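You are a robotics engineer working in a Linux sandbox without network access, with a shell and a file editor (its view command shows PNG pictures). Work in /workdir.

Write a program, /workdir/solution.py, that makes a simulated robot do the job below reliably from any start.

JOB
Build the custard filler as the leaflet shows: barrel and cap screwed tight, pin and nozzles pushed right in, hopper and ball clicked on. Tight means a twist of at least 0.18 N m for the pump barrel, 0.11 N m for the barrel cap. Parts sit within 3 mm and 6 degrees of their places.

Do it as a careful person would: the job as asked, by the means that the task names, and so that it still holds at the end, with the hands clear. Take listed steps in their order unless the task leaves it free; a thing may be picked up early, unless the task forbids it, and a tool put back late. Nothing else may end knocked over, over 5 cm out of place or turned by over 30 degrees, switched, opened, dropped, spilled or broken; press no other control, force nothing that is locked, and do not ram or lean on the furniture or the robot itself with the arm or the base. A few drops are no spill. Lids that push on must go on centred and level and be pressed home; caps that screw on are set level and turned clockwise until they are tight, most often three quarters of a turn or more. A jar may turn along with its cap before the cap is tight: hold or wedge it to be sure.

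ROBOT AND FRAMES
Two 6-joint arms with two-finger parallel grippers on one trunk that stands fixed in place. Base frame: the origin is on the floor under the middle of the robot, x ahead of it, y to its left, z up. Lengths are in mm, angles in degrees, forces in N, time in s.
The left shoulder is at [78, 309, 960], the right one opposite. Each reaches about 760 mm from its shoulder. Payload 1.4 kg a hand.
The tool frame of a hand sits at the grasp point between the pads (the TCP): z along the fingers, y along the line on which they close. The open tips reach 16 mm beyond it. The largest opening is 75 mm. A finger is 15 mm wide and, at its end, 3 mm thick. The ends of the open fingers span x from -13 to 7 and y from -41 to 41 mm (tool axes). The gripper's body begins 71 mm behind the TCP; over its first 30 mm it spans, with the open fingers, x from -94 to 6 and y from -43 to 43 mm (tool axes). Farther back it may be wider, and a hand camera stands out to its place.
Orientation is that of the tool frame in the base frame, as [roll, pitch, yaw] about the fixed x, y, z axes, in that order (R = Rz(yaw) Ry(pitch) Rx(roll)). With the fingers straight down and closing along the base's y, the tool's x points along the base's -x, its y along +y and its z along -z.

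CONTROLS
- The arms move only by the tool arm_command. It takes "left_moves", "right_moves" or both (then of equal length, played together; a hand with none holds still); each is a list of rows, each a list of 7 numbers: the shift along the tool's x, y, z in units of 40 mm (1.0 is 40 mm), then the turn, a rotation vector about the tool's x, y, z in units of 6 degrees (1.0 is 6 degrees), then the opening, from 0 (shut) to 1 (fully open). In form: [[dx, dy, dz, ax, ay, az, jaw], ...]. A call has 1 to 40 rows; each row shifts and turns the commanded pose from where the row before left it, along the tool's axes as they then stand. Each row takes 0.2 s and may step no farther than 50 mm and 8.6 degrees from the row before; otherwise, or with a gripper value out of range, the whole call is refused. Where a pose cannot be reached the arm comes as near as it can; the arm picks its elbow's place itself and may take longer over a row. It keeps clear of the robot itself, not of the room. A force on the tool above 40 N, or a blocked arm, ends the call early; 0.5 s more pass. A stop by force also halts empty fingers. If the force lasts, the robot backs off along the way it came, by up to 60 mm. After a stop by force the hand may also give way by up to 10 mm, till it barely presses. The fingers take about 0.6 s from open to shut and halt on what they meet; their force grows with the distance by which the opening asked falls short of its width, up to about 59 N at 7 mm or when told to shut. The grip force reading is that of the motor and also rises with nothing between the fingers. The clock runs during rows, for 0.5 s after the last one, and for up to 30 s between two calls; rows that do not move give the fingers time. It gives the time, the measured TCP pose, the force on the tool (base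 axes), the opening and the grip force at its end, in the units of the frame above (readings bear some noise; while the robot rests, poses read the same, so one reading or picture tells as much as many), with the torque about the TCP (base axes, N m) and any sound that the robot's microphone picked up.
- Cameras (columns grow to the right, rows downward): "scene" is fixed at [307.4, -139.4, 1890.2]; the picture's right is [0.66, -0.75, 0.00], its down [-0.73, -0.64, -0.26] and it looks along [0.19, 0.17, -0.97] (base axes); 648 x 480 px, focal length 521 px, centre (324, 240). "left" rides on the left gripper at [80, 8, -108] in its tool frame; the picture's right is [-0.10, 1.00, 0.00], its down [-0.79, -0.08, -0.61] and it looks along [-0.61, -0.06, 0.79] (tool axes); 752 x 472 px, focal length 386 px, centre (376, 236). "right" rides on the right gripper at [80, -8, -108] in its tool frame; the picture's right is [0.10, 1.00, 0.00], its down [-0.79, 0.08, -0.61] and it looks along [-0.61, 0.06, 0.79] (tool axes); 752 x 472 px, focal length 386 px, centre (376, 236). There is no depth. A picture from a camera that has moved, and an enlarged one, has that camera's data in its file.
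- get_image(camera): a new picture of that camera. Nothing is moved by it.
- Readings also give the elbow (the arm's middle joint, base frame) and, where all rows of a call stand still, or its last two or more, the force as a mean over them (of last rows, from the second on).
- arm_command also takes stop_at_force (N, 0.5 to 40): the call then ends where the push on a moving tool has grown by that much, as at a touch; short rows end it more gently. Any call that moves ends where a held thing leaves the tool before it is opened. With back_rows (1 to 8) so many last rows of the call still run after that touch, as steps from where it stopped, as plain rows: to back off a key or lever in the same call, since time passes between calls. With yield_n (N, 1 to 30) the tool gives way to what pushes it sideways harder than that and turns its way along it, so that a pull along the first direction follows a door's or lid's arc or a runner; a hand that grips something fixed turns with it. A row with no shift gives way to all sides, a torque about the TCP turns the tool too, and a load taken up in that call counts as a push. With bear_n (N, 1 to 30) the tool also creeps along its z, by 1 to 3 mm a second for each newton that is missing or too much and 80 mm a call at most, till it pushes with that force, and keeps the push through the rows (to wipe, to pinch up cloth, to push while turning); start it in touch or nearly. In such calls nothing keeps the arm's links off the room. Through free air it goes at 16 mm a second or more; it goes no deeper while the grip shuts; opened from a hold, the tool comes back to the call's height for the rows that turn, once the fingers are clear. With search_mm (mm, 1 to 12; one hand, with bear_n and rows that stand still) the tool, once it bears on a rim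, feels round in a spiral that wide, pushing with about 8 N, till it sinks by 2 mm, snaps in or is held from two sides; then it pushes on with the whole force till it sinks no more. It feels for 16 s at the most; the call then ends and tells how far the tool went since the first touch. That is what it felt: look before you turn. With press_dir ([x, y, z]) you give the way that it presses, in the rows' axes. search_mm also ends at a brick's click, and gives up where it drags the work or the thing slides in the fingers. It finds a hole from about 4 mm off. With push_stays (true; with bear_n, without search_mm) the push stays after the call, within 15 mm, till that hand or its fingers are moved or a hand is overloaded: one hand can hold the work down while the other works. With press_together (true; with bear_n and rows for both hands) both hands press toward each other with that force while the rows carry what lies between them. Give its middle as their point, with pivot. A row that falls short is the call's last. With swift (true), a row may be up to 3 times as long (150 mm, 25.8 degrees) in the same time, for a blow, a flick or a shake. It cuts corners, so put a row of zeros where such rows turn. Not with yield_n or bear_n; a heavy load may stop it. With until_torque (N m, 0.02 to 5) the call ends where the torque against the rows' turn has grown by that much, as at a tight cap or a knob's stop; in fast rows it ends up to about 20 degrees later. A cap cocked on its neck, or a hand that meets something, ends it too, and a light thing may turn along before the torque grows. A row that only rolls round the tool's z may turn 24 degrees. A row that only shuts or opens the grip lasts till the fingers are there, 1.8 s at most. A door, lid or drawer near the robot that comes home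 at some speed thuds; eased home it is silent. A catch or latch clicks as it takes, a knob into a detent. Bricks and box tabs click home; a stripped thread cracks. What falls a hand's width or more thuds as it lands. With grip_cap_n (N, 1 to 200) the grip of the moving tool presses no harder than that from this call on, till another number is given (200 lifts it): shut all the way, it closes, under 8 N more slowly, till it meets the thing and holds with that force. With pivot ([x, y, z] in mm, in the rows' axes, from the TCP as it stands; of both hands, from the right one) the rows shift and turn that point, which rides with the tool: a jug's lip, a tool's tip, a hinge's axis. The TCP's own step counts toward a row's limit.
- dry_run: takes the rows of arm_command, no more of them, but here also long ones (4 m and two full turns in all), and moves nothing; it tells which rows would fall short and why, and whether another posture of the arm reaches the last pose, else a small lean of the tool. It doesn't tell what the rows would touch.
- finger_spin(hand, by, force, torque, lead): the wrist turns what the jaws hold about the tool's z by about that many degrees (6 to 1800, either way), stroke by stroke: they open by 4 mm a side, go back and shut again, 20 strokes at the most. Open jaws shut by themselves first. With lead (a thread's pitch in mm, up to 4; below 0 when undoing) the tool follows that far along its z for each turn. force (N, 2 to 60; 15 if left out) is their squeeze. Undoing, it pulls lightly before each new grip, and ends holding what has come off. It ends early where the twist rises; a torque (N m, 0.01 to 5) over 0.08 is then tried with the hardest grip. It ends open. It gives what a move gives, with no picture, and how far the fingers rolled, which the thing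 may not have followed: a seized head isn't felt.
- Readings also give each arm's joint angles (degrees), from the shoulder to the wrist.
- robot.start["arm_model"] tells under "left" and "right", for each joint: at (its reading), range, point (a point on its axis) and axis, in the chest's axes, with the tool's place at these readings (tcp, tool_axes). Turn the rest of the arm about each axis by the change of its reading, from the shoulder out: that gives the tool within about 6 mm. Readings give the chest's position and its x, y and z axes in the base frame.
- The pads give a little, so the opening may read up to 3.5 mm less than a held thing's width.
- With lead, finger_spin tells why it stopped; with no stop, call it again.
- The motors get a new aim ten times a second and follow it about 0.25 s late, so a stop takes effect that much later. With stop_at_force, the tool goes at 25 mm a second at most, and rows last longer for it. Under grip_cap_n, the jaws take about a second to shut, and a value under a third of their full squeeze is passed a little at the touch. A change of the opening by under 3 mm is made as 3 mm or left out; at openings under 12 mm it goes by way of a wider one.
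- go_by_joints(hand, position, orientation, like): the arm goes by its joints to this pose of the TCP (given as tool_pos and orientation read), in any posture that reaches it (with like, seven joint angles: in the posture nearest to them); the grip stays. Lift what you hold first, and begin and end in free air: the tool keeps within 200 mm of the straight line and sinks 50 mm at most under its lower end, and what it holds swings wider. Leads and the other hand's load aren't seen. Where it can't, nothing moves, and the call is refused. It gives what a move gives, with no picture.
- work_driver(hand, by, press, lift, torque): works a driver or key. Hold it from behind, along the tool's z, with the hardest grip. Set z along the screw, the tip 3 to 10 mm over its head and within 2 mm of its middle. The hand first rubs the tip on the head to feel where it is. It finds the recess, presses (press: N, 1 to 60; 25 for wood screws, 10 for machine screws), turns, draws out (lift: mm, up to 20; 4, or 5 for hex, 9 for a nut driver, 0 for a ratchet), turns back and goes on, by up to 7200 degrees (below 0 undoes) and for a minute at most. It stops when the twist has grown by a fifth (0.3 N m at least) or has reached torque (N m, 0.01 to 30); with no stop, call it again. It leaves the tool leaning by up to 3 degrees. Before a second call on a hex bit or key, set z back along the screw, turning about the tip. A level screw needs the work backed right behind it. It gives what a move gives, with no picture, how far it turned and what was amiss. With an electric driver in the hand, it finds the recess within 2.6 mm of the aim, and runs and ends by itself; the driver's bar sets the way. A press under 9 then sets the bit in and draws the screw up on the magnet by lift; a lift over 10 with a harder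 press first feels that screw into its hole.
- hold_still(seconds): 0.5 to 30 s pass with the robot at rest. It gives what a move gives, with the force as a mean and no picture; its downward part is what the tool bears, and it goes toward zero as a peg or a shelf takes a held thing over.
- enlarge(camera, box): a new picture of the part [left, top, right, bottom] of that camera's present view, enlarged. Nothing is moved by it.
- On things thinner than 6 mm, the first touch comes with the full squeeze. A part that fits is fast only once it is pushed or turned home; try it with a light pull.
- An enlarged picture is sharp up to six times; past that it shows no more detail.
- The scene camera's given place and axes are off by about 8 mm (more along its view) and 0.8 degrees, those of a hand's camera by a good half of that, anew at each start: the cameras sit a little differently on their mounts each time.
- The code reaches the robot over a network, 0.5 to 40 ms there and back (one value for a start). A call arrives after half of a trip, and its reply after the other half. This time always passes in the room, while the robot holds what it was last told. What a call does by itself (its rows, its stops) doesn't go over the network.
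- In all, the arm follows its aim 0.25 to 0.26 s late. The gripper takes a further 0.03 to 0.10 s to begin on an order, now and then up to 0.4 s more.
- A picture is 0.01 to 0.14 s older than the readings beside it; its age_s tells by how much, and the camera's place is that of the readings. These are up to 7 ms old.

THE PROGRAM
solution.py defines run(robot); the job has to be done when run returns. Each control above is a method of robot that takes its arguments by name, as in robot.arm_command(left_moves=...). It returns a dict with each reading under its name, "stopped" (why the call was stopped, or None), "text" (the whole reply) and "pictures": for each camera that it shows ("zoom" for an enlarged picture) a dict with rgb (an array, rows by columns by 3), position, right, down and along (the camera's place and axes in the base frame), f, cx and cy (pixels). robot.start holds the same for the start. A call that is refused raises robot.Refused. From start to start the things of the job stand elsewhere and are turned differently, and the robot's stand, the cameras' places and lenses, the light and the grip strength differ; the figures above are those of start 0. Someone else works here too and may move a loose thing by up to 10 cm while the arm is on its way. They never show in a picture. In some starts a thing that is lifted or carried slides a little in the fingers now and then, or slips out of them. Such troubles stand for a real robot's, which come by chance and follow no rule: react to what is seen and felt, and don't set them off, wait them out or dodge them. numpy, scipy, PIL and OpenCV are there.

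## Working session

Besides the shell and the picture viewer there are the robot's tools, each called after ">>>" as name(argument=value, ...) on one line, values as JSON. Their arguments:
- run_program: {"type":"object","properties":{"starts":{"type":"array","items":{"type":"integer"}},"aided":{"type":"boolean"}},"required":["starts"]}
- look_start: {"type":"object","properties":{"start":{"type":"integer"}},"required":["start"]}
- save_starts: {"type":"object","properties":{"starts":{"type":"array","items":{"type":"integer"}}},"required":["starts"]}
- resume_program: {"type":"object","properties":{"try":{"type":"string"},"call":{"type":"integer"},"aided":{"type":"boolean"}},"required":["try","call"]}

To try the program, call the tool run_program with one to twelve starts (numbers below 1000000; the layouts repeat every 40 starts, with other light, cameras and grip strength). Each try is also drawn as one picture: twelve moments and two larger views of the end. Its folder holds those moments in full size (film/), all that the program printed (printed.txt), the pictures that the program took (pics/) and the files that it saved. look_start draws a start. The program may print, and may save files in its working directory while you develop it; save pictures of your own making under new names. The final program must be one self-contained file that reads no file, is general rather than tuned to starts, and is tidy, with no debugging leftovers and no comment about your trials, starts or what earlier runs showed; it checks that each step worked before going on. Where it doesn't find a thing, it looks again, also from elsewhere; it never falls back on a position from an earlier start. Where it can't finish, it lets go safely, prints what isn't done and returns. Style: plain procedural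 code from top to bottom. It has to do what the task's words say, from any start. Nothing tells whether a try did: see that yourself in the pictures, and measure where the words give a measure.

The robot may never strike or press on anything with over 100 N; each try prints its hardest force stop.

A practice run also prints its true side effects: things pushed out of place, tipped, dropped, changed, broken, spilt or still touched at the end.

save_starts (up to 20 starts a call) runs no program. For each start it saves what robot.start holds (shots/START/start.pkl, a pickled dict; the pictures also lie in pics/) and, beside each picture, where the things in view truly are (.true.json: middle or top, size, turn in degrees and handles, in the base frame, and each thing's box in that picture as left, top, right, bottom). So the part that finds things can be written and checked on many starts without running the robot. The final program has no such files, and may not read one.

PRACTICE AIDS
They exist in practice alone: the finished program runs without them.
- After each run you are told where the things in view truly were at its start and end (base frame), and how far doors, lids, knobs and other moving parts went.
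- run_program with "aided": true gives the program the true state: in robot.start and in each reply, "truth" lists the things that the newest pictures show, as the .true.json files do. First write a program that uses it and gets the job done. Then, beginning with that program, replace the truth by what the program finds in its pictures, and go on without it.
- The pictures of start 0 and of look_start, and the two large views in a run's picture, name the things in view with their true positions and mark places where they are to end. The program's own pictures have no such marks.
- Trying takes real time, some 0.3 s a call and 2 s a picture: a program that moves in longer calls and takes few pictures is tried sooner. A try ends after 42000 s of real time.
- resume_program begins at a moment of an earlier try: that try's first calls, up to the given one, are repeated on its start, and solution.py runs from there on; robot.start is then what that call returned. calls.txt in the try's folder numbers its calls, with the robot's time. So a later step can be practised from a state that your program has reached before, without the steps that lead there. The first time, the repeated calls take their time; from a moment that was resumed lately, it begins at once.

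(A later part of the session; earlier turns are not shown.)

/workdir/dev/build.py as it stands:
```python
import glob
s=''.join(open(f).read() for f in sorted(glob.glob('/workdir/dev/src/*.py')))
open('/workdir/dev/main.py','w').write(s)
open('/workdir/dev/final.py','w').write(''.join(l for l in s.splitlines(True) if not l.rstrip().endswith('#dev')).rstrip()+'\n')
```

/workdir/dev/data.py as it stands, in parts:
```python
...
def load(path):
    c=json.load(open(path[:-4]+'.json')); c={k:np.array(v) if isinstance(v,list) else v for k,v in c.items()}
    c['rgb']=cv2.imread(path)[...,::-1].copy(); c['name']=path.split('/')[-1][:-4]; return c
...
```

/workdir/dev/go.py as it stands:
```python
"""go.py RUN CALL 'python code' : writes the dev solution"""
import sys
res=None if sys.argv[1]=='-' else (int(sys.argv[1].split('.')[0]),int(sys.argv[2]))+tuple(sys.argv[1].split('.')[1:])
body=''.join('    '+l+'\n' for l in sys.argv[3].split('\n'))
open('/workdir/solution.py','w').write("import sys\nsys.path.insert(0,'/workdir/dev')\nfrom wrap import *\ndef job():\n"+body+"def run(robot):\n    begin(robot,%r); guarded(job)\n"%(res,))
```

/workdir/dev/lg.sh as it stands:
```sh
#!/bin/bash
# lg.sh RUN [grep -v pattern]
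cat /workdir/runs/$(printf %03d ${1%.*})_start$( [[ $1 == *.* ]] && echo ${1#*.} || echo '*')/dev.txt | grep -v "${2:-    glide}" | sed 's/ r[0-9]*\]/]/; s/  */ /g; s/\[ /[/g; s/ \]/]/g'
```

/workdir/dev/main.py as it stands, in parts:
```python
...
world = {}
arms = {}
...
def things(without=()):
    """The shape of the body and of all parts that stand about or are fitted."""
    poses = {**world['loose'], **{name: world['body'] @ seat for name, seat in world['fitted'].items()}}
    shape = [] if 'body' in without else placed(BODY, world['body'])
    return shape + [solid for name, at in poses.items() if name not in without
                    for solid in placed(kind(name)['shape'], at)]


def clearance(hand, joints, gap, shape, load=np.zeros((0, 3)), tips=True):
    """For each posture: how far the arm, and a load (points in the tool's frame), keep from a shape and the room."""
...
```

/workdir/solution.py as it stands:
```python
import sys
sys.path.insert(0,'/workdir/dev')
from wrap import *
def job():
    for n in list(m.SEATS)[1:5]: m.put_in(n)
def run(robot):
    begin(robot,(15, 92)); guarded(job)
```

View /workdir/view/m.png

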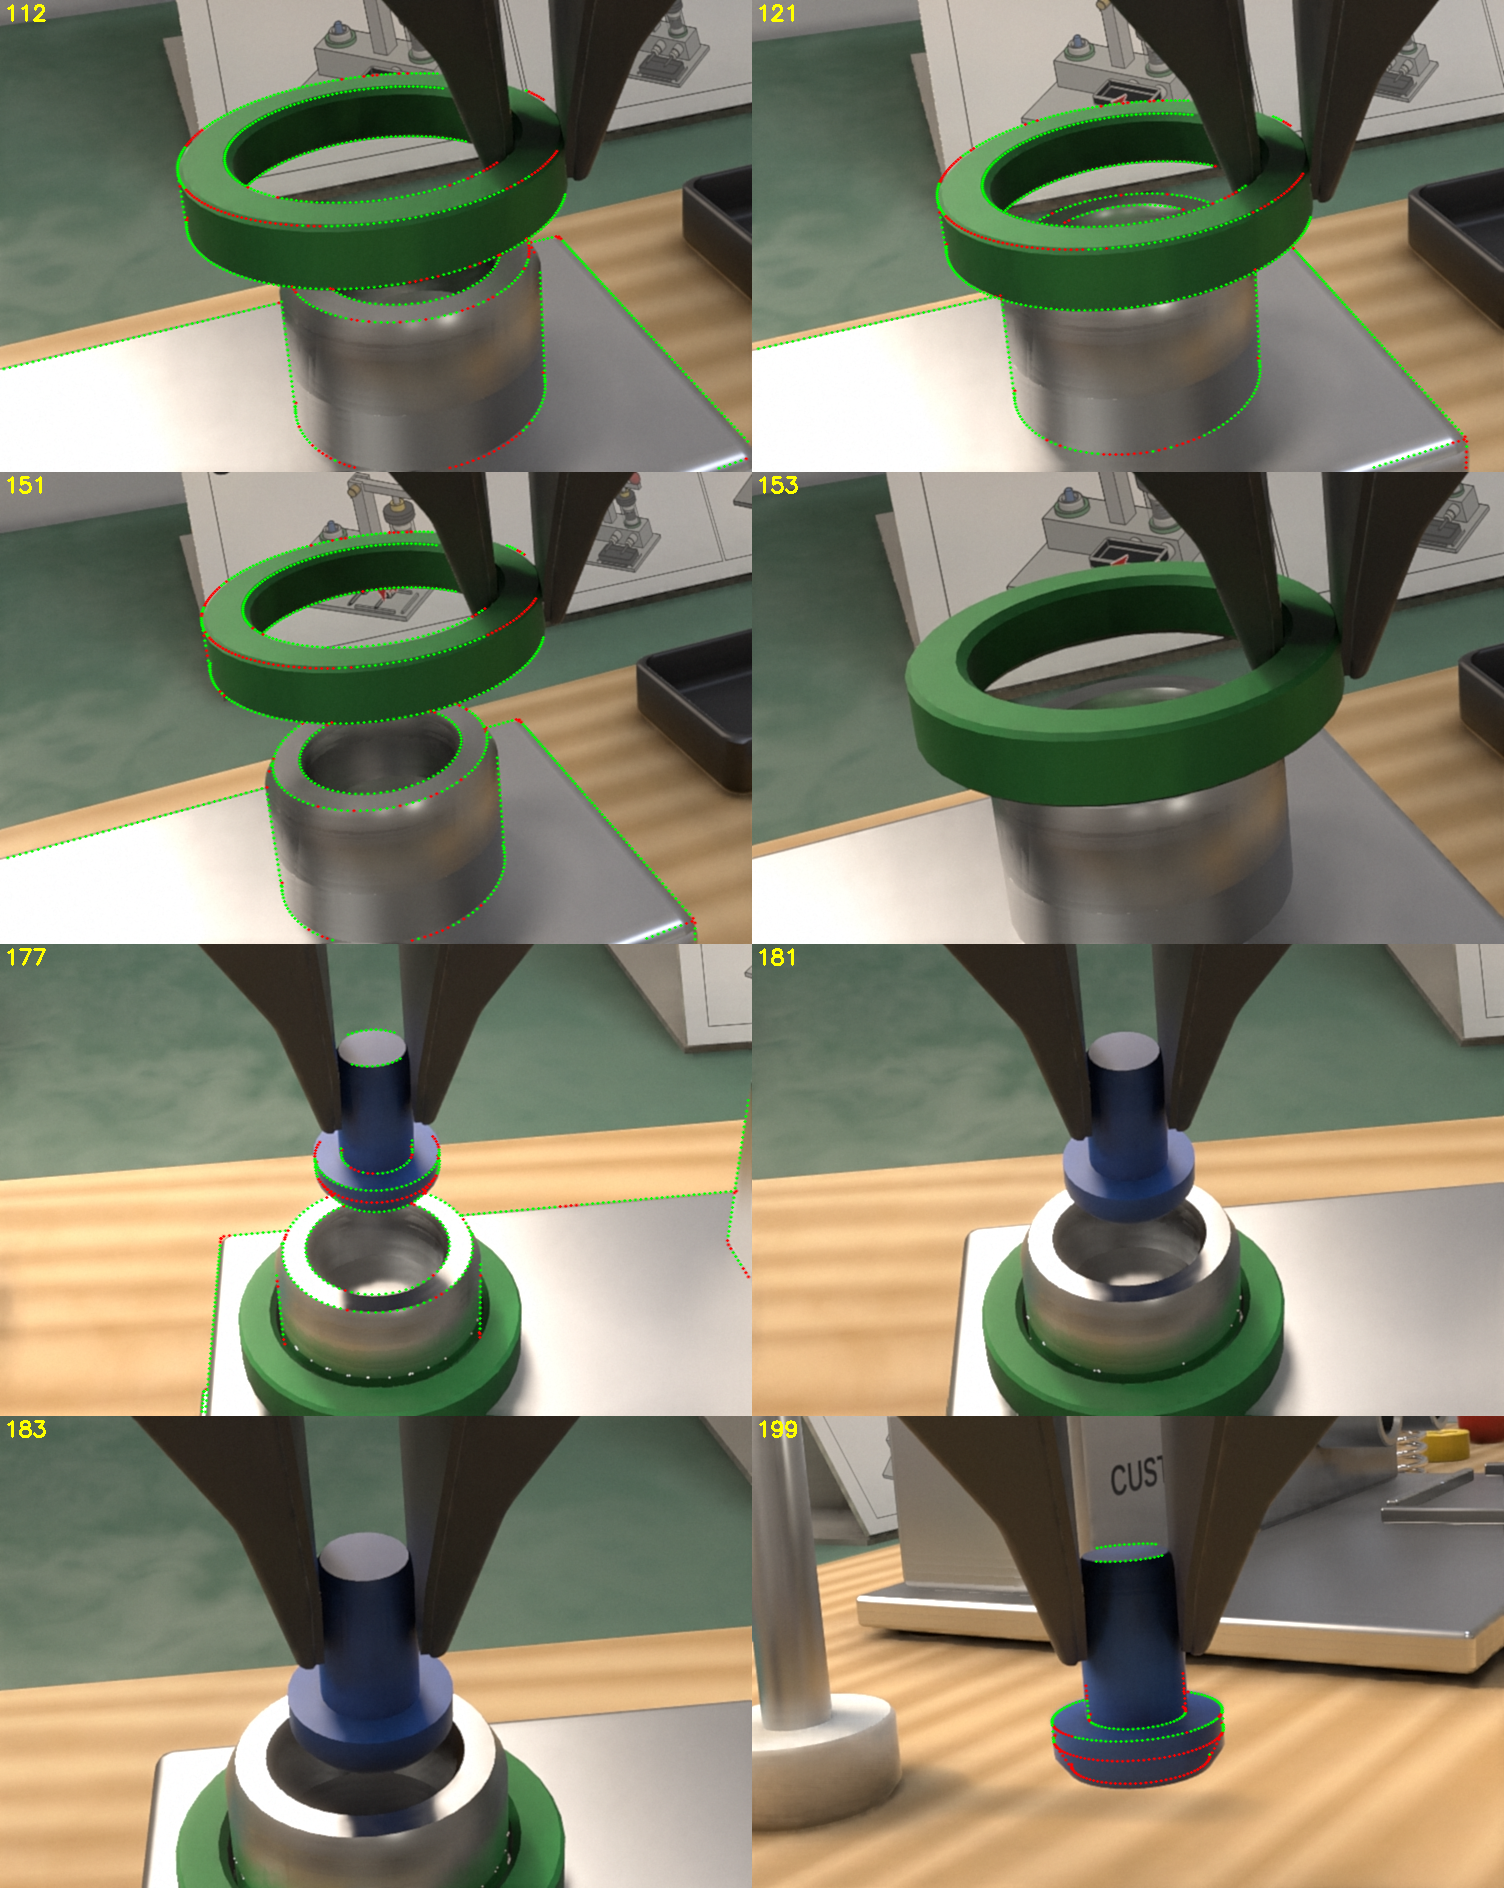

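View /workdir/start0/leaf.png

```text
The path /workdir/start0/leaf.png does not exist. Please provide a valid path.
```

```bash
cd /workdir/dev; python3 build.py; python3 go.py 10 61 "
import numpy as np
h='left'; arm=m.arms[h]
p=m.carried(m.world['body'],[70,0,150])
tool=m.shift(p)@m.pointing(np.degrees(np.arctan2(p[1]-300,p[0]-60))+15,34)
m.travel(h,tool); m.settle(h,tool)
q=arm['joints'].copy(); log(q.round(1)); E=np.eye(6)
def rep(tag): log(tag,(arm['read']-q).round(2))
way=np.array([1,1,1,-1,1,1.]); lag=np.array([.4,.7,.5,.6,.5,.5])
for d in [0,0,0,0,.1,.2,.3,.4,.5,.6,.7]:
    g=q+way*lag+d*np.array([.5,0,0,1,1,1]); s=way*np.array([1.5,3,3,4,2.5,2.5])
    m.play(h,[g-s,g-s,g-s,g-s*.75,g-s*.5,g-s*.25,g,g]); rep('A %.1f'%d)
for d in [0,0,0,0,.1,.2,.3,.4,.5,.6,.7]:
    g=q+way*lag+d*np.array([.5,0,0,1,1,1]); s=way*np.array([1.5,3,3,4,2.5,2.5])
    m.play(h,[g-s,g-s,g-s,g,g,g]); rep('B %.1f'%d)
for d in [0,0,0,0,.1,.2,.3,.4,.5,.6,.7]:
    g=q+d*np.array([.5,0,0,1,1,1]); s=np.array([.8,1.6,1.6,2.5,2,2])
    m.play(h,[g+s*(-1)**k*(1-k/13) for k in range(12)]+[g]); rep('C %.1f'%d)
base=arm['aim'].copy(); s=np.array([0,0,0,1,1,1.])
for d in [0,0,0,0,.1,.2,.3,.4,.5,.6,.7]:
    g=base+d*s
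    m.play(h,[g+s*2.2*(-1)**k*(1-k/13) for k in range(12)]+[g]); rep('D %.1f'%d)
for d in [0,0,0,0,.1,.2,.3,.4,.5,.6,.7]:
    g=base+d*s
    m.play(h,[g-2*s,g-2*s,g+s*.6,g+s*.6,g+s*.6]); rep('E %.1f'%d)
g=base.copy()
for a in [.6,.8,1,1.2,1.4,1.6,-.6,-.8,-1,-1.2,-1.4,-1.6,1,1,1.2,1.2,-1,-1,-1.2,-1.2]:
    g=np.where(s>0,arm['read'],base); r=arm['read'].copy()
    m.play(h,[g,g+a*s,g]); log('P',a,(arm['read']-r).round(2))
"
```

```text
(no output)
```

>>> resume_program(try="010_start0", call=61)

```text
start 0: the program ran to its end; ended at 260 s after 79 calls; force stops 0; side effects: none; picture: runs/017_start0/film.png
truly, at the start (base frame, mm): filler body middle [510.0, 40.0, 855.0], turned -91.0 degrees; valve cone middle [428.0, 288.0, 764.0], turned -91.0 degrees; seal ring middle [429.0, 448.0, 763.0], turned -91.0 degrees; valve cone middle [427.0, 228.0, 764.0], turned -91.0 degrees; seal ring middle [428.0, 363.0, 763.0], turned -91.0 degrees; return spring middle [558.0, -153.0, 767.0], turned -91.0 degrees; piston middle [517.0, 258.0, 788.0], turned -91.0 degrees; dose collar middle [558.0, -223.0, 759.0], turned -91.0 degrees; pump handle middle [642.0, -334.0, 776.0], turned -91.0 degrees; pivot pin middle [460.0, -307.0, 772.0], turned -91.0 degrees; drip catcher middle [643.0, -184.0, 761.0], turned -91.0 degrees; filling nozzle middle [458.0, -162.0, 772.0], turned -91.0 degrees; filling nozzle middle [458.0, -232.0, 772.0], turned -91.0 degrees; hopper top middle [628.0, 276.0, 767.0], turned -91.0 degrees; pump barrel middle [519.0, 438.0, 789.0], turned -91.0 degrees; barrel cap middle [518.0, 348.0, 761.0], turned -91.0 degrees
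truly, at the end (base frame, mm): filler body middle [510.0, 40.0, 855.0], turned -91.0 degrees; valve cone middle [428.0, 288.0, 764.0], turned -91.0 degrees; seal ring middle [429.0, 448.0, 763.0], turned -91.0 degrees; valve cone middle [427.0, 229.0, 764.0], turned -91.0 degrees; seal ring middle [428.0, 363.0, 763.0], turned -91.0 degrees; return spring middle [558.0, -153.0, 767.0], turned -91.0 degrees; piston middle [517.0, 258.0, 788.0], turned -91.0 degrees; dose collar middle [558.0, -223.0, 759.0], turned -91.0 degrees; pump handle middle [642.0, -334.0, 776.0], turned -91.0 degrees; pivot pin middle [460.0, -306.0, 772.0], turned -91.0 degrees; drip catcher middle [643.0, -184.0, 761.0], turned -91.0 degrees; filling nozzle middle [458.0, -162.0, 772.0], turned -91.0 degrees; filling nozzle middle [458.0, -232.0, 772.0], turned -91.0 degrees; hopper top middle [628.0, 277.0, 767.0], turned -91.0 degrees; pump barrel middle [519.0, 438.0, 789.0], turned -91.0 degrees; barrel cap middle [518.0, 348.0, 761.0], turned -91.0 degrees
```

```bash
cd /workdir/dev; ./lg.sh 17 | cut -d']' -f2- | paste - - | cut -c1-200
```

```text
 [36.6 61.3 33.5 51. 100.7 14.7]	 A 0.0 [0.42 -1.36 0.98 -0.39 0.97 0.11]
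 A 0.0 [0.41 -0.5 -1.09 0.7 0.44 0.23]	 A 0.0 [0.34 -0.89 1.64 -1.55 -0.21 0.34]
 A 0.0 [0.39 -0.59 1.03 -0.98 -0.11 0.16]	 A 0.1 [0.42 -1.01 0.8 -0.32 -0.16 0.45]
 A 0.2 [0.37 -0.77 0.62 -0.3 -0.18 0.62]	 A 0.3 [0.49 -1.37 2.02 -1.2 0.16 0.34]
 A 0.4 [0.44 -1.18 2.31 -1.81 0.24 0.53]	 A 0.5 [0.51 -0.12 -0.5 0.8 0.25 0.56]
 A 0.6 [0.57 -0.17 1.04 -0.19 0.66 0.73]	 A 0.7 [0.63 -0.49 0.9 0.17 0.73 0.84]
 B 0.0 [0.4 -0.71 -0.88 0.42 0.11 0.42]	 B 0.0 [0.23 -0.8 -0.7 0.61 -0.39 0.11]
 B 0.0 [0.31 0.55 -1.16 -0.07 -0.22 0.07]	 B 0.0 [0.3 -0.48 -0.62 0.04 -0.24 0.34]
 B 0.1 [0.28 -0.91 0.69 -0.62 -0.35 0.17]	 B 0.2 [0.29 -0.43 0.32 -0.67 0.15 0.45]
 B 0.3 [0.5 -0.91 1.12 -0.67 0.24 0.62]	 B 0.4 [0.52 -1.31 1.43 -0.97 0.56 0.55]
 B 0.5 [0.61 -2.04 3.51 -1.18 0.22 0.66]	 B 0.6 [0.64 -2.21 2.96 -0.64 0.47 0.88]
 B 0.7 [0.62 -2.6 3.83 -1.36 0.65 0.94]	 C 0.0 [0.18 -0.34 1.48 -0.92 -0.15 -0.08]
 C 0.0 [0.25 -0.39 0.59 -0.23 -0.17 0.15]	 C 0.0 [0.29 -0.63 0. 0.3 -0.14 -0.08]
 C 0.0 [0.18 0.31 0.11 -0.12 -0.26 0.07]	 C 0.1 [0.16 0.01 -0.7 0.67 -0.27 0.03]
 C 0.2 [0.21 0.57 -1.37 1.05 -0.03 0.07]	 C 0.3 [0.24 0.11 -0.18 0.31 0.05 0.22]
 C 0.4 [0.38 0.48 0.3 0.32 0.26 0.37]	 C 0.5 [0.63 -0.11 0.58 0.26 0.56 0.58]
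 C 0.6 [0.42 -1.21 2.02 -0.36 0.54 0.68]	 C 0.7 [0.4 -0.59 0.53 0.41 0.67 0.66]
 D 0.0 [0.56 -0.46 -0.08 0.78 0.72 0.77]	 D 0.0 [0.49 -0.03 0.86 0.16 0.54 0.54]
 D 0.0 [0.6 0.19 -0.72 1.37 0.58 0.72]	 D 0.0 [0.54 -0.36 1.14 0.51 0.72 0.77]
 D 0.1 [0.53 -0.15 -0.21 1.11 0.75 0.85]	 D 0.2 [0.57 -0.48 0.3 0.97 0.75 0.92]
 D 0.3 [0.72 0.44 -1.19 1.78 0.95 1.15]	 D 0.4 [0.53 -0.29 0.03 1.22 0.96 1.14]
 D 0.5 [0.56 -0.18 -0.59 1.48 1.17 1.32]	 D 0.6 [0.56 0.23 -1.39 2.18 1.19 1.26]
 D 0.7 [0.6 0.57 -1.42 2.29 1.36 1.54]	 E 0.0 [0.57 0.68 -1.09 1.93 1.17 1.04]
 E 0.0 [0.58 0.75 -2.31 2.11 0.73 0.85]	 E 0.0 [0.57 0.69 -1.01 1.29 0.75 1.03]
 E 0.0 [0.6 0.81 -2.09 2.58 0.96 1.03]	 E 0.1 [0.6 0.56 -0.19 1.22 1.26 1.15]
 E 0.2 [0.61 0.74 -2.07 2.7 1.34 1.27]	 E 0.3 [0.55 0.99 -2.7 3.1 1.14 1.33]
 E 0.4 [0.63 0.98 -1.29 2.4 1.53 1.35]	 E 0.5 [0.61 0.59 0.6 1.4 1.56 1.62]
 E 0.6 [0.56 0.48 0.6 1.39 1.43 1.45]	 E 0.7 [0.62 0.52 -0.98 2.69 1.57 1.86]
 P 0.6 [-0.07 0.21 -0.99 1.21 -0.16 0.28]	 P 0.8 [0.05 -0.42 1.6 -0.27 -0.09 0.29]
 P 1 [0.03 0.3 -1.31 1.17 -0.08 0.31]	 P 1.2 [-0.01 0. -0.01 0.79 -0.1 0.4]
 P 1.4 [0.17 -0.03 -0. 0.91 -0.08 0.3]	 P 1.6 [-0.06 -0.01 0.23 0.34 -0. 0.21]
 P -0.6 [-0.06 -0.19 1.14 -0.48 -0.41 -0.03]	 P -0.8 [0. 0.15 -0.63 0.65 -0.2 -0.08]
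 P -1 [-0.03 -0.43 1.59 -0.78 -0.29 -0.3]	 P -1.2 [-0.02 0.13 -0.72 -0.36 -0.44 -0.29]
 P -1.4 [-0.02 -0.03 -0.92 0.09 -0.4 -0.23]	 P -1.6 [-0.02 -0.06 0.9 -0.14 -0.37 -0.27]
 P 1 [-0.02 0.14 -0.58 0.29 0.11 0.17]	 P 1 [0.06 0.41 -1.39 1.61 0.31 0.41]
 P 1.2 [0.01 -0.25 1.6 -0.32 0.01 0.24]	 P 1.2 [-0.01 0.05 -0.05 0.17 -0.03 0.38]
 P -1 [-0. -0.19 0.81 -0.21 -0.2 -0.25]	 P -1 [0.02 0.29 -1.71 1. -0.27 -0.16]
 P -1.2 [0.01 -0.21 1.82 -0.37 -0.18 -0.18]	 P -1.2 [0.04 0.07 -0.67 -0.3 -0.14 -0.43]
```

```bash
cd /workdir/dev; cat > /tmp/a.py <<'E'
import pickle,sys,numpy as np
sys.path.insert(0,'/workdir/dev')
np.set_printoptions(precision=2,suppress=True,linewidth=200)
L=pickle.load(open('/workdir/runs/017_start0/log.pkl','rb'))
for n,name,k,r in L[4:12]+L[37:42]+L[-20:]:
    print(n,r['left_tool_pos'],r['left_orientation'],r['left_joint angles'],r['left_elbow'],r['left_force'])
print(L[-1][3]['text'])
print(np.array(L[-1][2]['left_moves']).round(4))
E
python3 /tmp/a.py
```

```text
66 [552.5, -42.7, 912.8] [179.0, 36.6, 161.1] [37.0, 60.0, 0.0, 34.5, 50.6, 101.6, 14.8] [258.0, 149.8, 1092.1] [0.6, -2.3, 5.0]
67 [552.9, -44.9, 914.6] [179.7, 36.6, 161.3] [37.0, 60.8, 0.0, 32.4, 51.7, 101.1, 14.9] [260.0, 149.0, 1089.0] [-5.4, 3.3, 2.1]
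68 [552.6, -46.3, 905.7] [-179.7, 36.3, 161.5] [36.9, 60.4, 0.0, 35.1, 49.4, 100.4, 15.0] [260.0, 150.1, 1089.9] [-4.0, 2.3, -1.1]
69 [552.1, -46.0, 905.4] [-180.0, 36.1, 161.2] [37.0, 60.7, 0.0, 34.5, 50.0, 100.5, 14.8] [260.1, 149.0, 1088.9] [-2.6, 2.7, -0.3]
70 [550.6, -45.8, 909.9] [-179.7, 36.1, 161.5] [37.0, 60.3, 0.0, 34.3, 50.7, 100.5, 15.1] [258.9, 150.0, 1090.9] [-0.6, -0.1, 0.5]
71 [551.1, -45.7, 908.5] [-179.6, 36.0, 161.7] [36.9, 60.5, 0.0, 34.1, 50.7, 100.5, 15.3] [260.2, 150.1, 1090.0] [-0.9, -0.3, 1.0]
72 [550.6, -45.4, 907.7] [179.9, 36.2, 161.3] [37.1, 59.9, 0.0, 35.5, 49.8, 100.8, 15.0] [258.1, 150.0, 1092.0] [0.4, -0.5, 1.6]
73 [552.0, -45.7, 905.1] [180.0, 36.3, 161.6] [37.0, 60.1, 0.0, 35.8, 49.2, 100.9, 15.2] [258.8, 150.1, 1091.0] [-3.2, 2.0, -0.3]
99 [549.6, -43.9, 908.0] [179.4, 35.6, 161.6] [37.1, 60.8, 0.0, 33.4, 51.8, 101.4, 15.4] [259.9, 148.9, 1089.0] [4.5, -3.9, 1.0]
100 [549.0, -42.9, 899.0] [179.1, 34.8, 161.2] [37.1, 61.3, 0.0, 34.4, 51.2, 101.2, 15.2] [261.1, 147.9, 1086.8] [1.4, -0.7, 0.8]
101 [548.4, -44.0, 904.3] [179.2, 35.0, 161.3] [37.2, 61.5, 0.0, 32.8, 52.4, 101.2, 15.4] [261.0, 148.1, 1086.0] [-6.5, 4.6, -2.3]
102 [547.3, -41.9, 900.1] [179.0, 34.6, 161.4] [37.1, 60.9, 0.0, 34.6, 51.5, 101.4, 15.4] [259.9, 148.8, 1088.0] [-1.6, 1.3, -1.4]
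103 [548.8, -42.9, 905.2] [179.2, 35.1, 161.6] [37.1, 61.2, 0.0, 33.3, 52.1, 101.4, 15.5] [260.0, 147.9, 1086.9] [3.0, -1.1, 0.9]
121 [544.5, -38.7, 902.5] [178.7, 33.5, 162.7] [37.1, 62.0, 0.0, 31.5, 54.9, 102.1, 16.8] [261.8, 147.2, 1084.0] [-0.2, -0.4, 0.2]
122 [541.1, -37.3, 897.7] [178.6, 32.6, 162.8] [37.2, 61.6, 0.0, 33.1, 54.6, 102.0, 17.1] [260.9, 147.7, 1086.1] [-2.2, 0.3, -0.7]
123 [540.1, -37.6, 900.6] [178.8, 32.5, 163.1] [37.2, 61.9, 0.0, 31.8, 55.8, 101.9, 17.4] [261.1, 146.9, 1084.1] [-2.9, 2.3, -0.1]
124 [537.5, -36.2, 899.5] [178.8, 31.7, 163.4] [37.2, 61.9, 0.0, 31.8, 56.6, 101.8, 17.8] [261.1, 146.9, 1084.1] [-5.3, 2.9, -1.4]
125 [533.4, -35.8, 898.5] [178.7, 30.9, 163.4] [37.4, 61.9, 0.0, 31.8, 57.5, 101.7, 18.1] [261.1, 146.9, 1084.1] [-2.9, 1.4, -0.5]
126 [531.9, -34.2, 896.8] [178.6, 30.4, 163.6] [37.3, 61.9, 0.0, 32.0, 57.8, 101.7, 18.3] [261.1, 146.9, 1084.1] [-3.4, 1.4, -1.7]
127 [530.5, -33.7, 892.7] [178.8, 29.8, 163.5] [37.3, 61.7, 0.0, 33.2, 57.4, 101.3, 18.3] [261.1, 146.9, 1085.1] [5.9, -5.8, 1.3]
128 [529.5, -33.7, 893.9] [178.9, 29.6, 163.4] [37.3, 61.8, 0.0, 32.5, 58.0, 101.1, 18.2] [261.1, 146.9, 1085.1] [-2.8, 1.5, -0.8]
129 [527.9, -33.0, 890.1] [178.8, 29.1, 163.0] [37.2, 61.4, 0.0, 34.1, 57.2, 100.8, 17.9] [259.9, 148.1, 1086.1] [-1.5, -0.2, -0.7]
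130 [530.4, -35.9, 893.2] [179.5, 29.9, 162.9] [37.2, 61.5, 0.0, 33.4, 56.9, 100.4, 17.6] [260.9, 148.0, 1086.0] [-1.7, 1.1, -1.5]
131 [532.1, -38.1, 898.5] [-179.9, 30.6, 162.8] [37.2, 61.5, 0.0, 32.5, 57.0, 100.0, 17.4] [260.9, 148.0, 1086.0] [2.4, -2.4, 0.7]
132 [529.7, -37.2, 894.1] [180.0, 29.8, 162.4] [37.2, 61.5, 0.0, 33.4, 56.8, 99.6, 17.1] [260.9, 148.0, 1086.0] [3.6, -2.3, 0.8]
133 [530.4, -37.3, 895.6] [-180.0, 30.0, 162.6] [37.1, 61.6, 0.0, 32.8, 57.1, 99.7, 17.3] [260.9, 148.0, 1086.0] [-3.4, 1.9, -0.7]
134 [528.5, -35.9, 897.4] [179.7, 29.5, 162.9] [37.2, 62.0, 0.0, 31.4, 58.7, 100.0, 17.7] [262.1, 147.2, 1084.1] [0.6, -1.0, 0.0]
135 [525.5, -34.0, 891.2] [179.4, 28.5, 163.0] [37.2, 61.7, 0.0, 33.0, 58.4, 100.0, 17.9] [260.9, 147.0, 1084.9] [-2.6, 1.4, -1.9]
136 [525.0, -33.9, 890.8] [179.6, 28.3, 163.4] [37.2, 61.8, 0.0, 33.0, 58.6, 100.0, 18.3] [260.9, 147.0, 1084.9] [0.4, -0.8, -0.5]
137 [523.4, -33.1, 888.3] [179.5, 27.9, 163.0] [37.2, 61.6, 0.0, 33.8, 58.4, 99.8, 18.1] [261.0, 147.0, 1086.1] [5.7, -4.8, 1.5]
138 [523.9, -34.7, 893.8] [179.8, 28.2, 162.9] [37.2, 61.9, 0.0, 32.1, 59.4, 99.5, 17.9] [261.0, 147.0, 1083.9] [-1.9, 2.3, -0.2]
139 [520.0, -32.4, 886.2] [179.4, 27.0, 162.5] [37.2, 61.7, 0.0, 33.9, 59.0, 99.3, 17.7] [261.1, 147.0, 1085.0] [4.7, -3.9, 1.6]
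140 [522.4, -34.8, 889.5] [179.7, 27.8, 162.1] [37.3, 61.7, 0.0, 33.2, 58.7, 99.2, 17.3] [261.1, 147.0, 1085.0] [2.9, -2.4, -0.1]
time: 260.3
left_tool_pos: [522.4, -34.8, 889.5]
left_orientation: [179.7, 27.8, 162.1]
left_force: [2.9, -2.4, -0.1]
left_ft_torque: [0.0, 0.03, -0.04]
left_finger_gap: 74.9
left_grasp_force: 0.1
left_joint angles: [37.3, 61.7, 0.0, 33.2, 58.7, 99.2, 17.3]
left_elbow: [261.1, 147.0, 1085.0]
right_tool_pos: [277.0, -374.9, 1037.7]
right_orientation: [179.6, 12.3, 159.4]
right_force: [0.6, 0.5, 0.0]
right_ft_torque: [0.02, 0.0, -0.01]
right_finger_gap: 74.9
right_grasp_force: 0.0
right_joint angles: [-19.4, -9.4, 0.0, 99.1, 78.1, 89.9, 1.2]
right_elbow: [38.0, -292.3, 1219.9]
left joints allow a turn about the tool's z of: [140.0, -100.0]
chest position: [-0.1, 0.1, 959.9]
chest axes: [[1.0, 0.0, 0.0], [0.0, 1.0, 0.0], [0.0, 0.0, 1.0]]
[[-0.03 -0.02  0.01  0.05 -0.05  0.02  1.  ]
 [-0.09 -0.1   0.01  0.25 -0.13  0.17  1.  ]
 [ 0.09  0.1  -0.02 -0.25  0.13 -0.17  1.  ]]
```

```bash
cd /workdir/dev; python3 go.py 10 61 "
import numpy as np
h='left'; arm=m.arms[h]; R=m.robot
p=m.carried(m.world['body'],[70,0,150])
tool=m.shift(p)@m.pointing(np.degrees(np.arctan2(p[1]-300,p[0]-60))+15,34)
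m.travel(h,tool); m.settle(h,tool)
q=arm['joints'].copy(); log(q.round(1)); E=np.eye(6)
def rep(tag):
    lv,ax=m.levers(h,m.tool_of(h)[:3,3]); tq=(np.degrees(lv)/1000@arm['force']+ax@arm['torque'])/m.STIFFNESS
    log(tag,(arm['read']-q).round(2),(arm['read']-q+tq).round(2),(arm['aim']-q).round(1))
for k in range(5): m.note(R.hold_still(seconds=1)); rep('hold')
for k in range(6): m.play(h,[arm['aim']]*3); rep('zero')
way=np.array([1,1,1,-1,1,1.]); s=way*np.array([1.5,3,3,4,2.5,2.5])
for k in range(5): m.set_aim(h,q); m.note(R.hold_still(seconds=1)); rep('same')
for k in range(6): m.set_aim(h,q-s); m.set_aim(h,q); m.note(R.hold_still(seconds=1)); rep('AB')
for k in range(6): m.play(h,[q-s,q-s,q-s,q-s/2,q,q,q,q,q]); m.note(R.hold_still(seconds=1)); rep('rows')
for k in range(6): m.play(h,[q+E[5]*3,q+E[5]*3,q,q]); m.note(R.hold_still(seconds=1)); rep('J6')
"
```

```text
(no output)
```

>>> resume_program(try="010_start0", call=61)

```text
start 0: the program ran to its end; ended at 182 s after 67 calls; force stops 0; side effects: none; picture: runs/018_start0/film.png
truly, at the start (base frame, mm): filler body middle [510.0, 40.0, 855.0], turned -91.0 degrees; valve cone middle [428.0, 288.0, 764.0], turned -91.0 degrees; seal ring middle [429.0, 448.0, 763.0], turned -91.0 degrees; valve cone middle [427.0, 228.0, 764.0], turned -91.0 degrees; seal ring middle [428.0, 363.0, 763.0], turned -91.0 degrees; return spring middle [558.0, -153.0, 767.0], turned -91.0 degrees; piston middle [517.0, 258.0, 788.0], turned -91.0 degrees; dose collar middle [558.0, -223.0, 759.0], turned -91.0 degrees; pump handle middle [642.0, -334.0, 776.0], turned -91.0 degrees; pivot pin middle [460.0, -307.0, 772.0], turned -91.0 degrees; drip catcher middle [643.0, -184.0, 761.0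], turned -91.0 degrees; filling nozzle middle [458.0, -162.0, 772.0], turned -91.0 degrees; filling nozzle middle [458.0, -232.0, 772.0], turned -91.0 degrees; hopper top middle [628.0, 276.0, 767.0], turned -91.0 degrees; pump barrel middle [519.0, 438.0, 789.0], turned -91.0 degrees; barrel cap middle [518.0, 348.0, 761.0], turned -91.0 degrees
truly, at the end (base frame, mm): filler body middle [510.0, 40.0, 855.0], turned -91.0 degrees; valve cone middle [428.0, 289.0, 764.0], turned -91.0 degrees; seal ring middle [429.0, 449.0, 763.0], turned -91.0 degrees; valve cone middle [427.0, 229.0, 764.0], turned -91.0 degrees; seal ring middle [428.0, 364.0, 763.0], turned -91.0 degrees; return spring middle [558.0, -153.0, 767.0], turned -91.0 degrees; piston middle [517.0, 258.0, 788.0], turned -91.0 degrees; dose collar middle [558.0, -223.0, 759.0], turned -91.0 degrees; pump handle middle [642.0, -334.0, 776.0], turned -91.0 degrees; pivot pin middle [460.0, -306.0, 772.0], turned -91.0 degrees; drip catcher middle [643.0, -184.0, 761.0], turned -91.0 degrees; filling nozzle middle [458.0, -162.0, 772.0], turned -91.0 degrees; filling nozzle middle [458.0, -232.0, 772.0], turned -91.0 degrees; hopper top middle [628.0, 277.0, 767.0], turned -91.0 degrees; pump barrel middle [519.0, 438.0, 789.0], turned -91.0 degrees; barrel cap middle [518.0, 348.0, 761.0], turned -91.0 degrees
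```

```bash
cd /workdir/dev; ./lg.sh 18 | cut -c1-200
```

```text
[65 97s] [36.6 61.1 33.6 51. 100.2 13.5]
[66 99s] hold [0.04 0. 0. 0. 0.12 0.] [0.89 -0.31 -0.53 -4.17 -1.48 0.58] [-0.7 -1.2 1.4 -0.6 1.6 -0.6]
[67 100s] hold [0.04 -0.03 0.06 -0.03 0.12 0.] [0.78 -0.26 -0.4 -3.87 -1.07 0.62] [-0.7 -1.2 1.4 -0.6 1.6 -0.6]
[68 102s] hold [0.04 -0.03 0.06 -0.03 0.12 0.] [0.8 -0.21 -0.37 -3.92 -1.27 0.89] [-0.7 -1.2 1.4 -0.6 1.6 -0.6]
[69 103s] hold [0.04 -0.03 0.06 -0.03 0.12 0.] [0.88 -0.11 -0.29 -3.44 -1.61 0.44] [-0.7 -1.2 1.4 -0.6 1.6 -0.6]
[70 105s] hold [0.04 -0.03 0.06 -0.03 0.12 0.] [0.88 -0.2 -0.36 -3.82 -1.3 0.45] [-0.7 -1.2 1.4 -0.6 1.6 -0.6]
[71 106s] zero [0.04 -0.03 0.06 -0.03 0.12 0.] [0.89 -0.15 -0.34 -3.82 -1.56 0.67] [-0.7 -1.2 1.4 -0.6 1.6 -0.6]
[72 107s] zero [0.04 -0.03 0.06 -0.03 0.12 0.] [0.83 -0.03 -0.27 -3.74 -1.08 0.49] [-0.7 -1.2 1.4 -0.6 1.6 -0.6]
[73 108s] zero [0.04 -0.03 0.06 -0.03 0.12 0.] [0.78 -0.13 -0.31 -3.55 -1.17 0.51] [-0.7 -1.2 1.4 -0.6 1.6 -0.6]
[74 109s] zero [0.04 -0.03 0.06 -0.03 0.12 0.] [0.69 -0. -0.22 -3.21 -0.98 0.38] [-0.7 -1.2 1.4 -0.6 1.6 -0.6]
[75 110s] zero [0.04 -0.03 0.06 -0.03 0.12 0.] [0.9 -0.06 -0.25 -3.41 -1.47 0.54] [-0.7 -1.2 1.4 -0.6 1.6 -0.6]
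[76 112s] zero [0.04 -0.03 0.06 -0.03 0.12 0.] [0.94 0.02 -0.19 -3.06 -1.51 0.62] [-0.7 -1.2 1.4 -0.6 1.6 -0.6]
[78 114s] same [0.15 -0.26 0.76 -0.63 -0.13 0.08] [-0.01 -0.36 0.63 -1.59 0.23 0.27] [0. 0. 0. 0. 0. 0.]
[80 116s] same [0.15 -0.26 0.77 -0.62 -0.08 0.09] [0.11 -0.45 0.53 -2.27 -0.07 0.48] [0. 0. 0. 0. 0. 0.]
[82 118s] same [0.15 -0.26 0.77 -0.62 -0.08 0.09] [0.25 -0.37 0.55 -2.42 -0.2 -0.11] [0. 0. 0. 0. 0. 0.]
[84 121s] same [0.15 -0.26 0.77 -0.62 -0.08 0.09] [0.22 -0.47 0.49 -2.63 -0.29 -0.07] [0. 0. 0. 0. 0. 0.]
[86 123s] same [0.15 -0.26 0.77 -0.62 -0.08 0.09] [0.29 -0.28 0.63 -1.92 -0.38 0.05] [0. 0. 0. 0. 0. 0.]
[89 126s] AB [-0.06 -1.18 -0.53 -0.31 -0.61 -0.23] [0.2 -1.79 -1.06 -2.8 -1.13 -0.18] [0. 0. 0. 0. 0. 0.]
[92 129s] AB [-0.11 -1.62 -0.01 -1.02 -0.41 -0.36] [0.01 -2.49 -0.69 -3.86 -0.6 -0.57] [0. 0. 0. 0. 0. 0.]
[95 132s] AB [-0.21 -1.73 -0.33 -0.64 -0.51 -0.36] [-0.23 -2.17 -0.45 0.68 -0.3 -0.81] [0. 0. 0. 0. 0. 0.]
[98 135s] AB [-0.1 -1.91 0.68 -1.63 -0.31 -0.33] [-0.05 -2.93 -0.12 -5.07 -0.11 -0.65] [0. 0. 0. 0. 0. 0.]
[101 138s] AB [-0.17 -1.43 -1.31 0.4 -0.22 -0.35] [-0.22 -2.3 -1.81 -0.4 0.46 -0.93] [0. 0. 0. 0. 0. 0.]
[104 141s] AB [-0.2 -1.32 -1.33 0.36 -0.53 -0.36] [-0.17 -1.85 -1.59 0.31 -0.49 -0.53] [0. 0. 0. 0. 0. 0.]
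[106 145s] rows [-0.03 -1.98 1.68 -2.15 -0.53 -0.43] [0.15 -2.58 1.16 -4.58 -0.65 -0.69] [0. 0. 0. 0. 0. 0.]
[108 149s] rows [-0.46 -1.72 -0.12 -1.23 -0.18 -0.51] [-0.54 -2.77 -0.84 -3.29 0.13 -0.95] [0. 0. 0. 0. 0. 0.]
[110 153s] rows [-0.43 -1.1 -0.79 -1.19 0.18 -0.85] [-0.71 -2.02 -1.4 -2.84 0.94 -1.81] [0. 0. 0. 0. 0. 0.]
[112 157s] rows [-0.56 -0.3 -3.4 1.49 -0.41 -0.56] [-0.78 -1.24 -3.85 1.71 0.47 -1.18] [0. 0. 0. 0. 0. 0.]
[114 161s] rows [-0.42 -1.14 -0.52 -1.51 0.18 -1.03] [-0.98 -1.02 -0.08 2.81 1.02 -2.15] [0. 0. 0. 0. 0. 0.]
[116 164s] rows [-0.52 -1.45 -1.03 -0.12 -0.02 -0.75] [-0.66 -2.78 -1.92 -2.74 0.84 -1.4] [0. 0. 0. 0. 0. 0.]
[118 167s] J6 [-0.29 -1. -1.64 -0.08 1.08 -0.14] [-0.65 -1.46 -1.47 4.63 2.57 -0.73] [0. 0. 0. 0. 0. 0.]
[120 170s] J6 [-0.21 -1.05 -1.24 -0.74 1.08 -0.13] [-0.3 -2.11 -1.98 -3.13 1.76 -0.79] [0. 0. 0. 0. 0. 0.]
[122 173s] J6 [-0.2 -0.73 -1.72 -0.53 0.49 -0.04] [-0.39 -1.34 -2. -0.19 1.13 -0.59] [0. 0. 0. 0. 0. 0.]
[124 176s] J6 [-0.09 -0.63 -1.72 -0.31 0.25 0.4] [-0. -1.19 -2.07 -1.23 0.37 0.34] [0. 0. 0. 0. 0. 0.]
[126 179s] J6 [-0.05 -0.38 -1.49 -0.12 -0.29 0.48] [0.08 -0.96 -1.95 -2.06 -0.46 0.53] [0. 0. 0. 0. 0. 0.]
[128 182s] J6 [0.11 0.35 -1.73 0.66 -0.31 0.68] [0.22 0.03 -2.09 -1.69 -0.52 1.02] [0. 0. 0. 0. 0. 0.]
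```

```bash
cd /workdir/dev; cat > /tmp/a.py <<'E'
import pickle,sys,numpy as np
sys.path.insert(0,'/workdir/dev')
import main as m
np.set_printoptions(precision=2,suppress=True,linewidth=200)
w,a=pickle.load(open('/workdir/runs/010_start0/state_61.pkl','rb')); m.world.update(w); m.arms.update(a)
q=np.array([36.6,61.1,33.6,51.,100.2,13.5])+a['left']['offsets']
print(m.clearance('left',[q],75,m.things()), a['left']['offsets'])
L=pickle.load(open('/workdir/runs/018_start0/log.pkl','rb'))
for n,name,k,r in L[:6]+L[-14:]:
    print(n,name,r['left_tool_pos'],r['left_orientation'],r['left_joint angles'],r['left_force'],r['left_ft_torque'])
print([l[3]['text'] for l in L if l[1]=='go_by_joints'][-1][:300])
print(np.array(L[-2][2]['left_moves']).round(4))
E
python3 /tmp/a.py; tail -5 ../runs/018_start0/calls.txt
```

```text
[-1.26] [-0.41  0.39 -0.42  0.65 -1.98 -0.35]
62 arm_command [264.3, 381.2, 1028.5] [177.9, 8.8, -160.0] [-20.0, -8.8, 0.0, 100.8, 79.3, 92.1, -0.1] [1.6, 0.6, 0.9] [-0.01, -0.03, 0.0]
63 arm_command [547.5, -40.6, 910.6] [179.5, 35.2, 160.5] [36.8, 59.3, 0.0, 35.7, 51.2, 100.4, 14.3] [-4.3, 1.2, 0.5] [0.2, 0.02, 0.14]
64 arm_command [548.5, -40.5, 909.6] [179.5, 34.3, 160.2] [36.6, 62.1, 0.0, 30.1, 54.7, 99.9, 14.1] [-4.6, -0.3, -1.6] [0.09, -0.13, 0.2]
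65 arm_command [552.7, -42.3, 904.9] [179.1, 35.5, 159.8] [36.7, 61.1, 0.0, 33.6, 51.0, 100.3, 13.5] [0.4, -3.6, 0.1] [0.11, -0.01, 0.01]
66 hold_still [552.7, -42.3, 904.9] [179.1, 35.5, 159.8] [36.7, 61.1, 0.0, 33.6, 51.0, 100.3, 13.5] [2.1, -3.1, 0.1] [0.11, 0.05, 0.03]
67 hold_still [552.7, -42.3, 904.9] [179.1, 35.5, 159.8] [36.7, 61.1, 0.0, 33.7, 51.0, 100.3, 13.5] [1.2, -4.1, -0.4] [0.15, 0.07, 0.07]
115 arm_command [559.7, -40.0, 926.2] [179.7, 38.0, 160.0] [36.1, 59.7, 0.0, 32.6, 51.0, 100.1, 12.8] [1.6, -0.8, 3.8] [0.17, 0.13, -0.05]
116 hold_still [559.8, -40.0, 926.2] [179.6, 38.0, 159.9] [36.1, 59.7, 0.0, 32.6, 50.9, 100.2, 12.8] [1.1, 0.1, 3.3] [0.18, 0.09, -0.04]
117 arm_command [561.1, -40.6, 925.6] [179.1, 38.3, 160.5] [36.4, 60.1, 0.0, 32.0, 51.0, 101.3, 13.4] [-3.9, 3.3, 1.7] [0.12, 0.0, 0.03]
118 hold_still [561.1, -40.6, 925.6] [179.1, 38.4, 160.5] [36.4, 60.1, 0.0, 32.0, 51.0, 101.3, 13.4] [-3.3, 3.3, 1.6] [0.1, 0.0, 0.04]
119 arm_command [561.7, -42.1, 924.8] [179.2, 38.7, 160.5] [36.4, 60.1, 0.0, 32.4, 50.3, 101.3, 13.4] [2.6, 0.3, 2.5] [0.25, 0.15, -0.03]
120 hold_still [561.6, -42.1, 924.8] [179.2, 38.7, 160.5] [36.4, 60.1, 0.0, 32.4, 50.3, 101.3, 13.4] [0.9, -0.9, 2.6] [0.22, 0.16, -0.04]
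121 arm_command [561.1, -43.9, 924.0] [179.8, 38.5, 160.7] [36.4, 60.4, 0.0, 31.9, 50.5, 100.7, 13.5] [-0.4, 0.4, 2.0] [0.16, 0.12, -0.01]
122 hold_still [561.0, -43.9, 924.0] [179.8, 38.5, 160.6] [36.4, 60.4, 0.0, 31.9, 50.5, 100.7, 13.5] [-0.3, 0.6, 1.9] [0.1, 0.08, -0.04]
123 arm_command [559.2, -45.4, 922.9] [-179.7, 38.2, 161.1] [36.5, 60.5, 0.0, 31.9, 50.7, 100.5, 14.0] [0.5, -0.1, 0.8] [0.03, 0.0, 0.01]
124 hold_still [559.1, -45.3, 922.5] [-179.7, 38.1, 161.0] [36.5, 60.5, 0.0, 31.9, 50.7, 100.5, 13.9] [-0.3, -0.4, 1.1] [0.06, 0.01, 0.01]
125 arm_command [556.8, -46.0, 917.9] [-179.4, 37.4, 160.9] [36.6, 60.8, 0.0, 32.1, 50.9, 99.9, 14.0] [0.5, -0.5, 1.1] [0.05, 0.02, 0.01]
126 hold_still [556.7, -46.0, 917.9] [-179.4, 37.4, 160.9] [36.6, 60.7, 0.0, 32.1, 50.9, 99.9, 14.0] [0.9, -0.1, 1.6] [0.07, 0.08, 0.0]
127 arm_command [553.5, -46.1, 911.0] [-179.7, 36.2, 160.7] [36.7, 61.4, 0.0, 31.9, 51.7, 99.9, 14.2] [3.8, -4.9, 2.0] [0.09, 0.02, 0.09]
128 hold_still [553.4, -45.9, 910.6] [-179.7, 36.2, 160.7] [36.7, 61.5, 0.0, 31.9, 51.7, 99.9, 14.2] [0.8, -0.9, 0.9] [-0.01, -0.01, 0.03]
time: 139.8
left_tool_pos: [556.3, -43.6, 926.5]
left_orientation: [-179.7, 37.7, 160.1]
left_force: [1.6, -0.4, 1.8]
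left_ft_torque: [0.08, 0.06, -0.08]
left_finger_gap: 74.9
left_grasp_force: 0.1
left_joint angles: [36.4, 59.8, 0.0, 32.2, 51.4, 99.7, 13.2]
left_elbow: [260.0, 152.9, 1092.9]
right_
[[-0.   -0.06 -0.   -0.    0.   -0.5   1.  ]
 [ 0.    0.    0.    0.    0.    0.    1.  ]
 [-0.    0.06  0.    0.   -0.    0.5   1.  ]
 [ 0.    0.    0.    0.    0.    0.    1.  ]]
124 176.0 s hold_still
125 177.3 s arm_command
126 178.9 s hold_still
127 180.2 s arm_command
128 181.7 s hold_still
```

View /workdir/runs/018_start0/film.png

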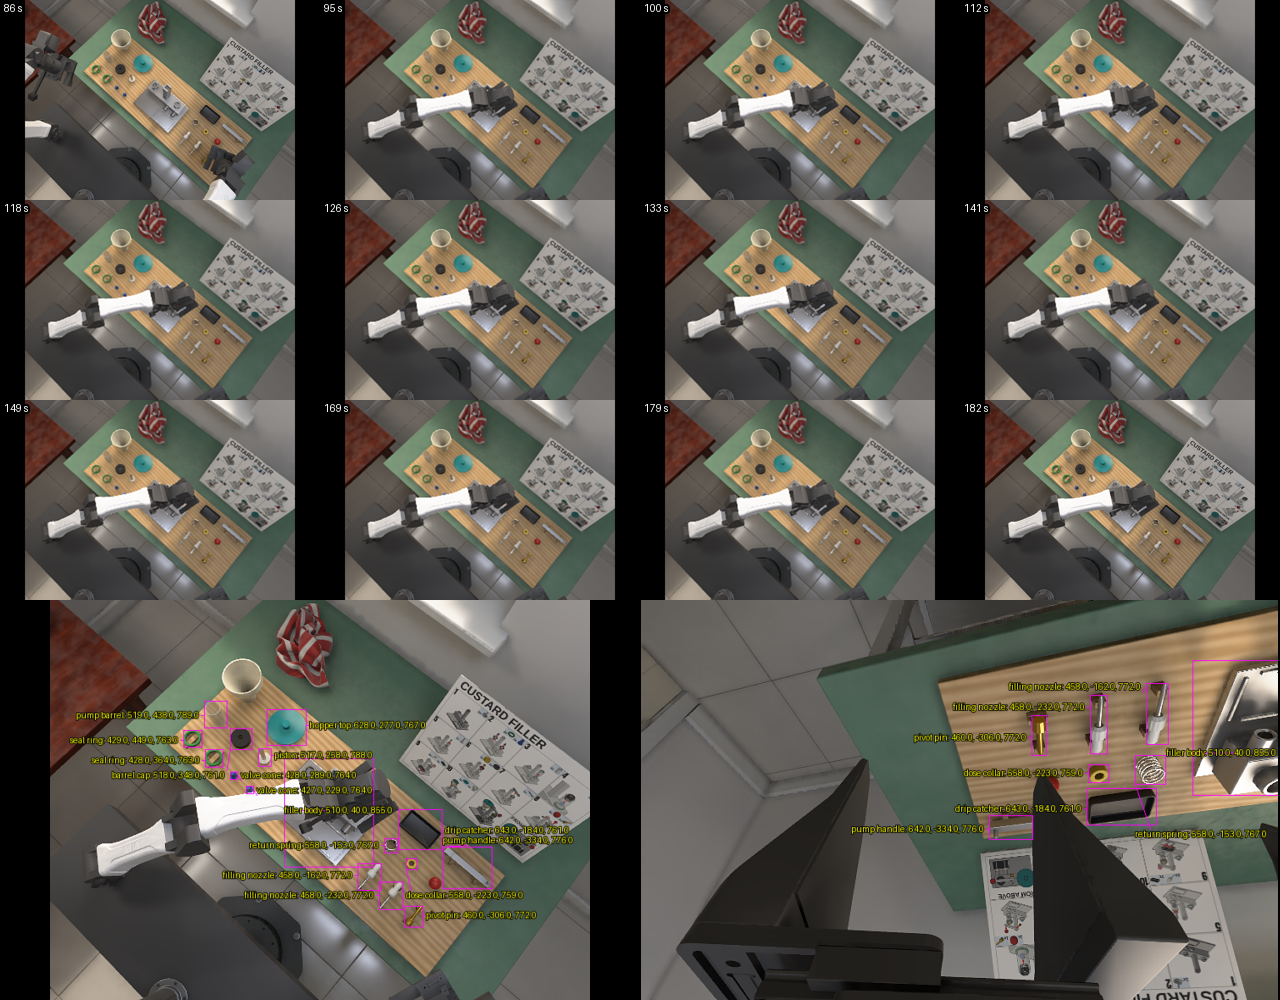

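```bash
cd /workdir/dev; python3 go.py 10 61 "
import numpy as np
h='left'; arm=m.arms[h]; R=m.robot
for q0 in ([0,61,34,51,100,14],[0,35,75,50,100,14]):
  tool=m.links(h,np.array(q0,float))[-1]; log('clear',m.clearance(h,[q0],75,m.things()))
  m.travel(h,tool); m.settle(h,tool)
  q=arm['joints'].copy(); E=np.eye(6)
  def rep(tag): log(tag,(arm['read']-q).round(2))
  way=np.array([1,1,1,-1,1,1.]); lag=np.array([.4,.7,.5,.6,.5,.5]); s=way*np.array([1.5,3,3,4,2.5,2.5])
  for d in range(6):
    g=q+way*lag
    m.play(h,[g-s,g-s,g-s,g-s*.75,g-s*.5,g-s*.25,g,g]); rep('A')
  for d in range(6):
    m.set_aim(h,g-s); m.set_aim(h,g); rep('G')
  for d in range(6):
    m.play(h,[q+np.array([.8,1.6,1.6,2.5,2,2])*(-1)**k*(1-k/13) for k in range(12)]+[q]); rep('C')
  for k in range(4): m.play(h,[q+E[5]*3,q+E[5]*3,q,q]); rep('J6')
  for k in range(6): m.play(h,[q-E[3]*2,q-E[3]*2,q+E[3]*.6,q+E[3]*.6,q+E[3]*.6]); rep('J4')
"
```

```text
(no output)
```

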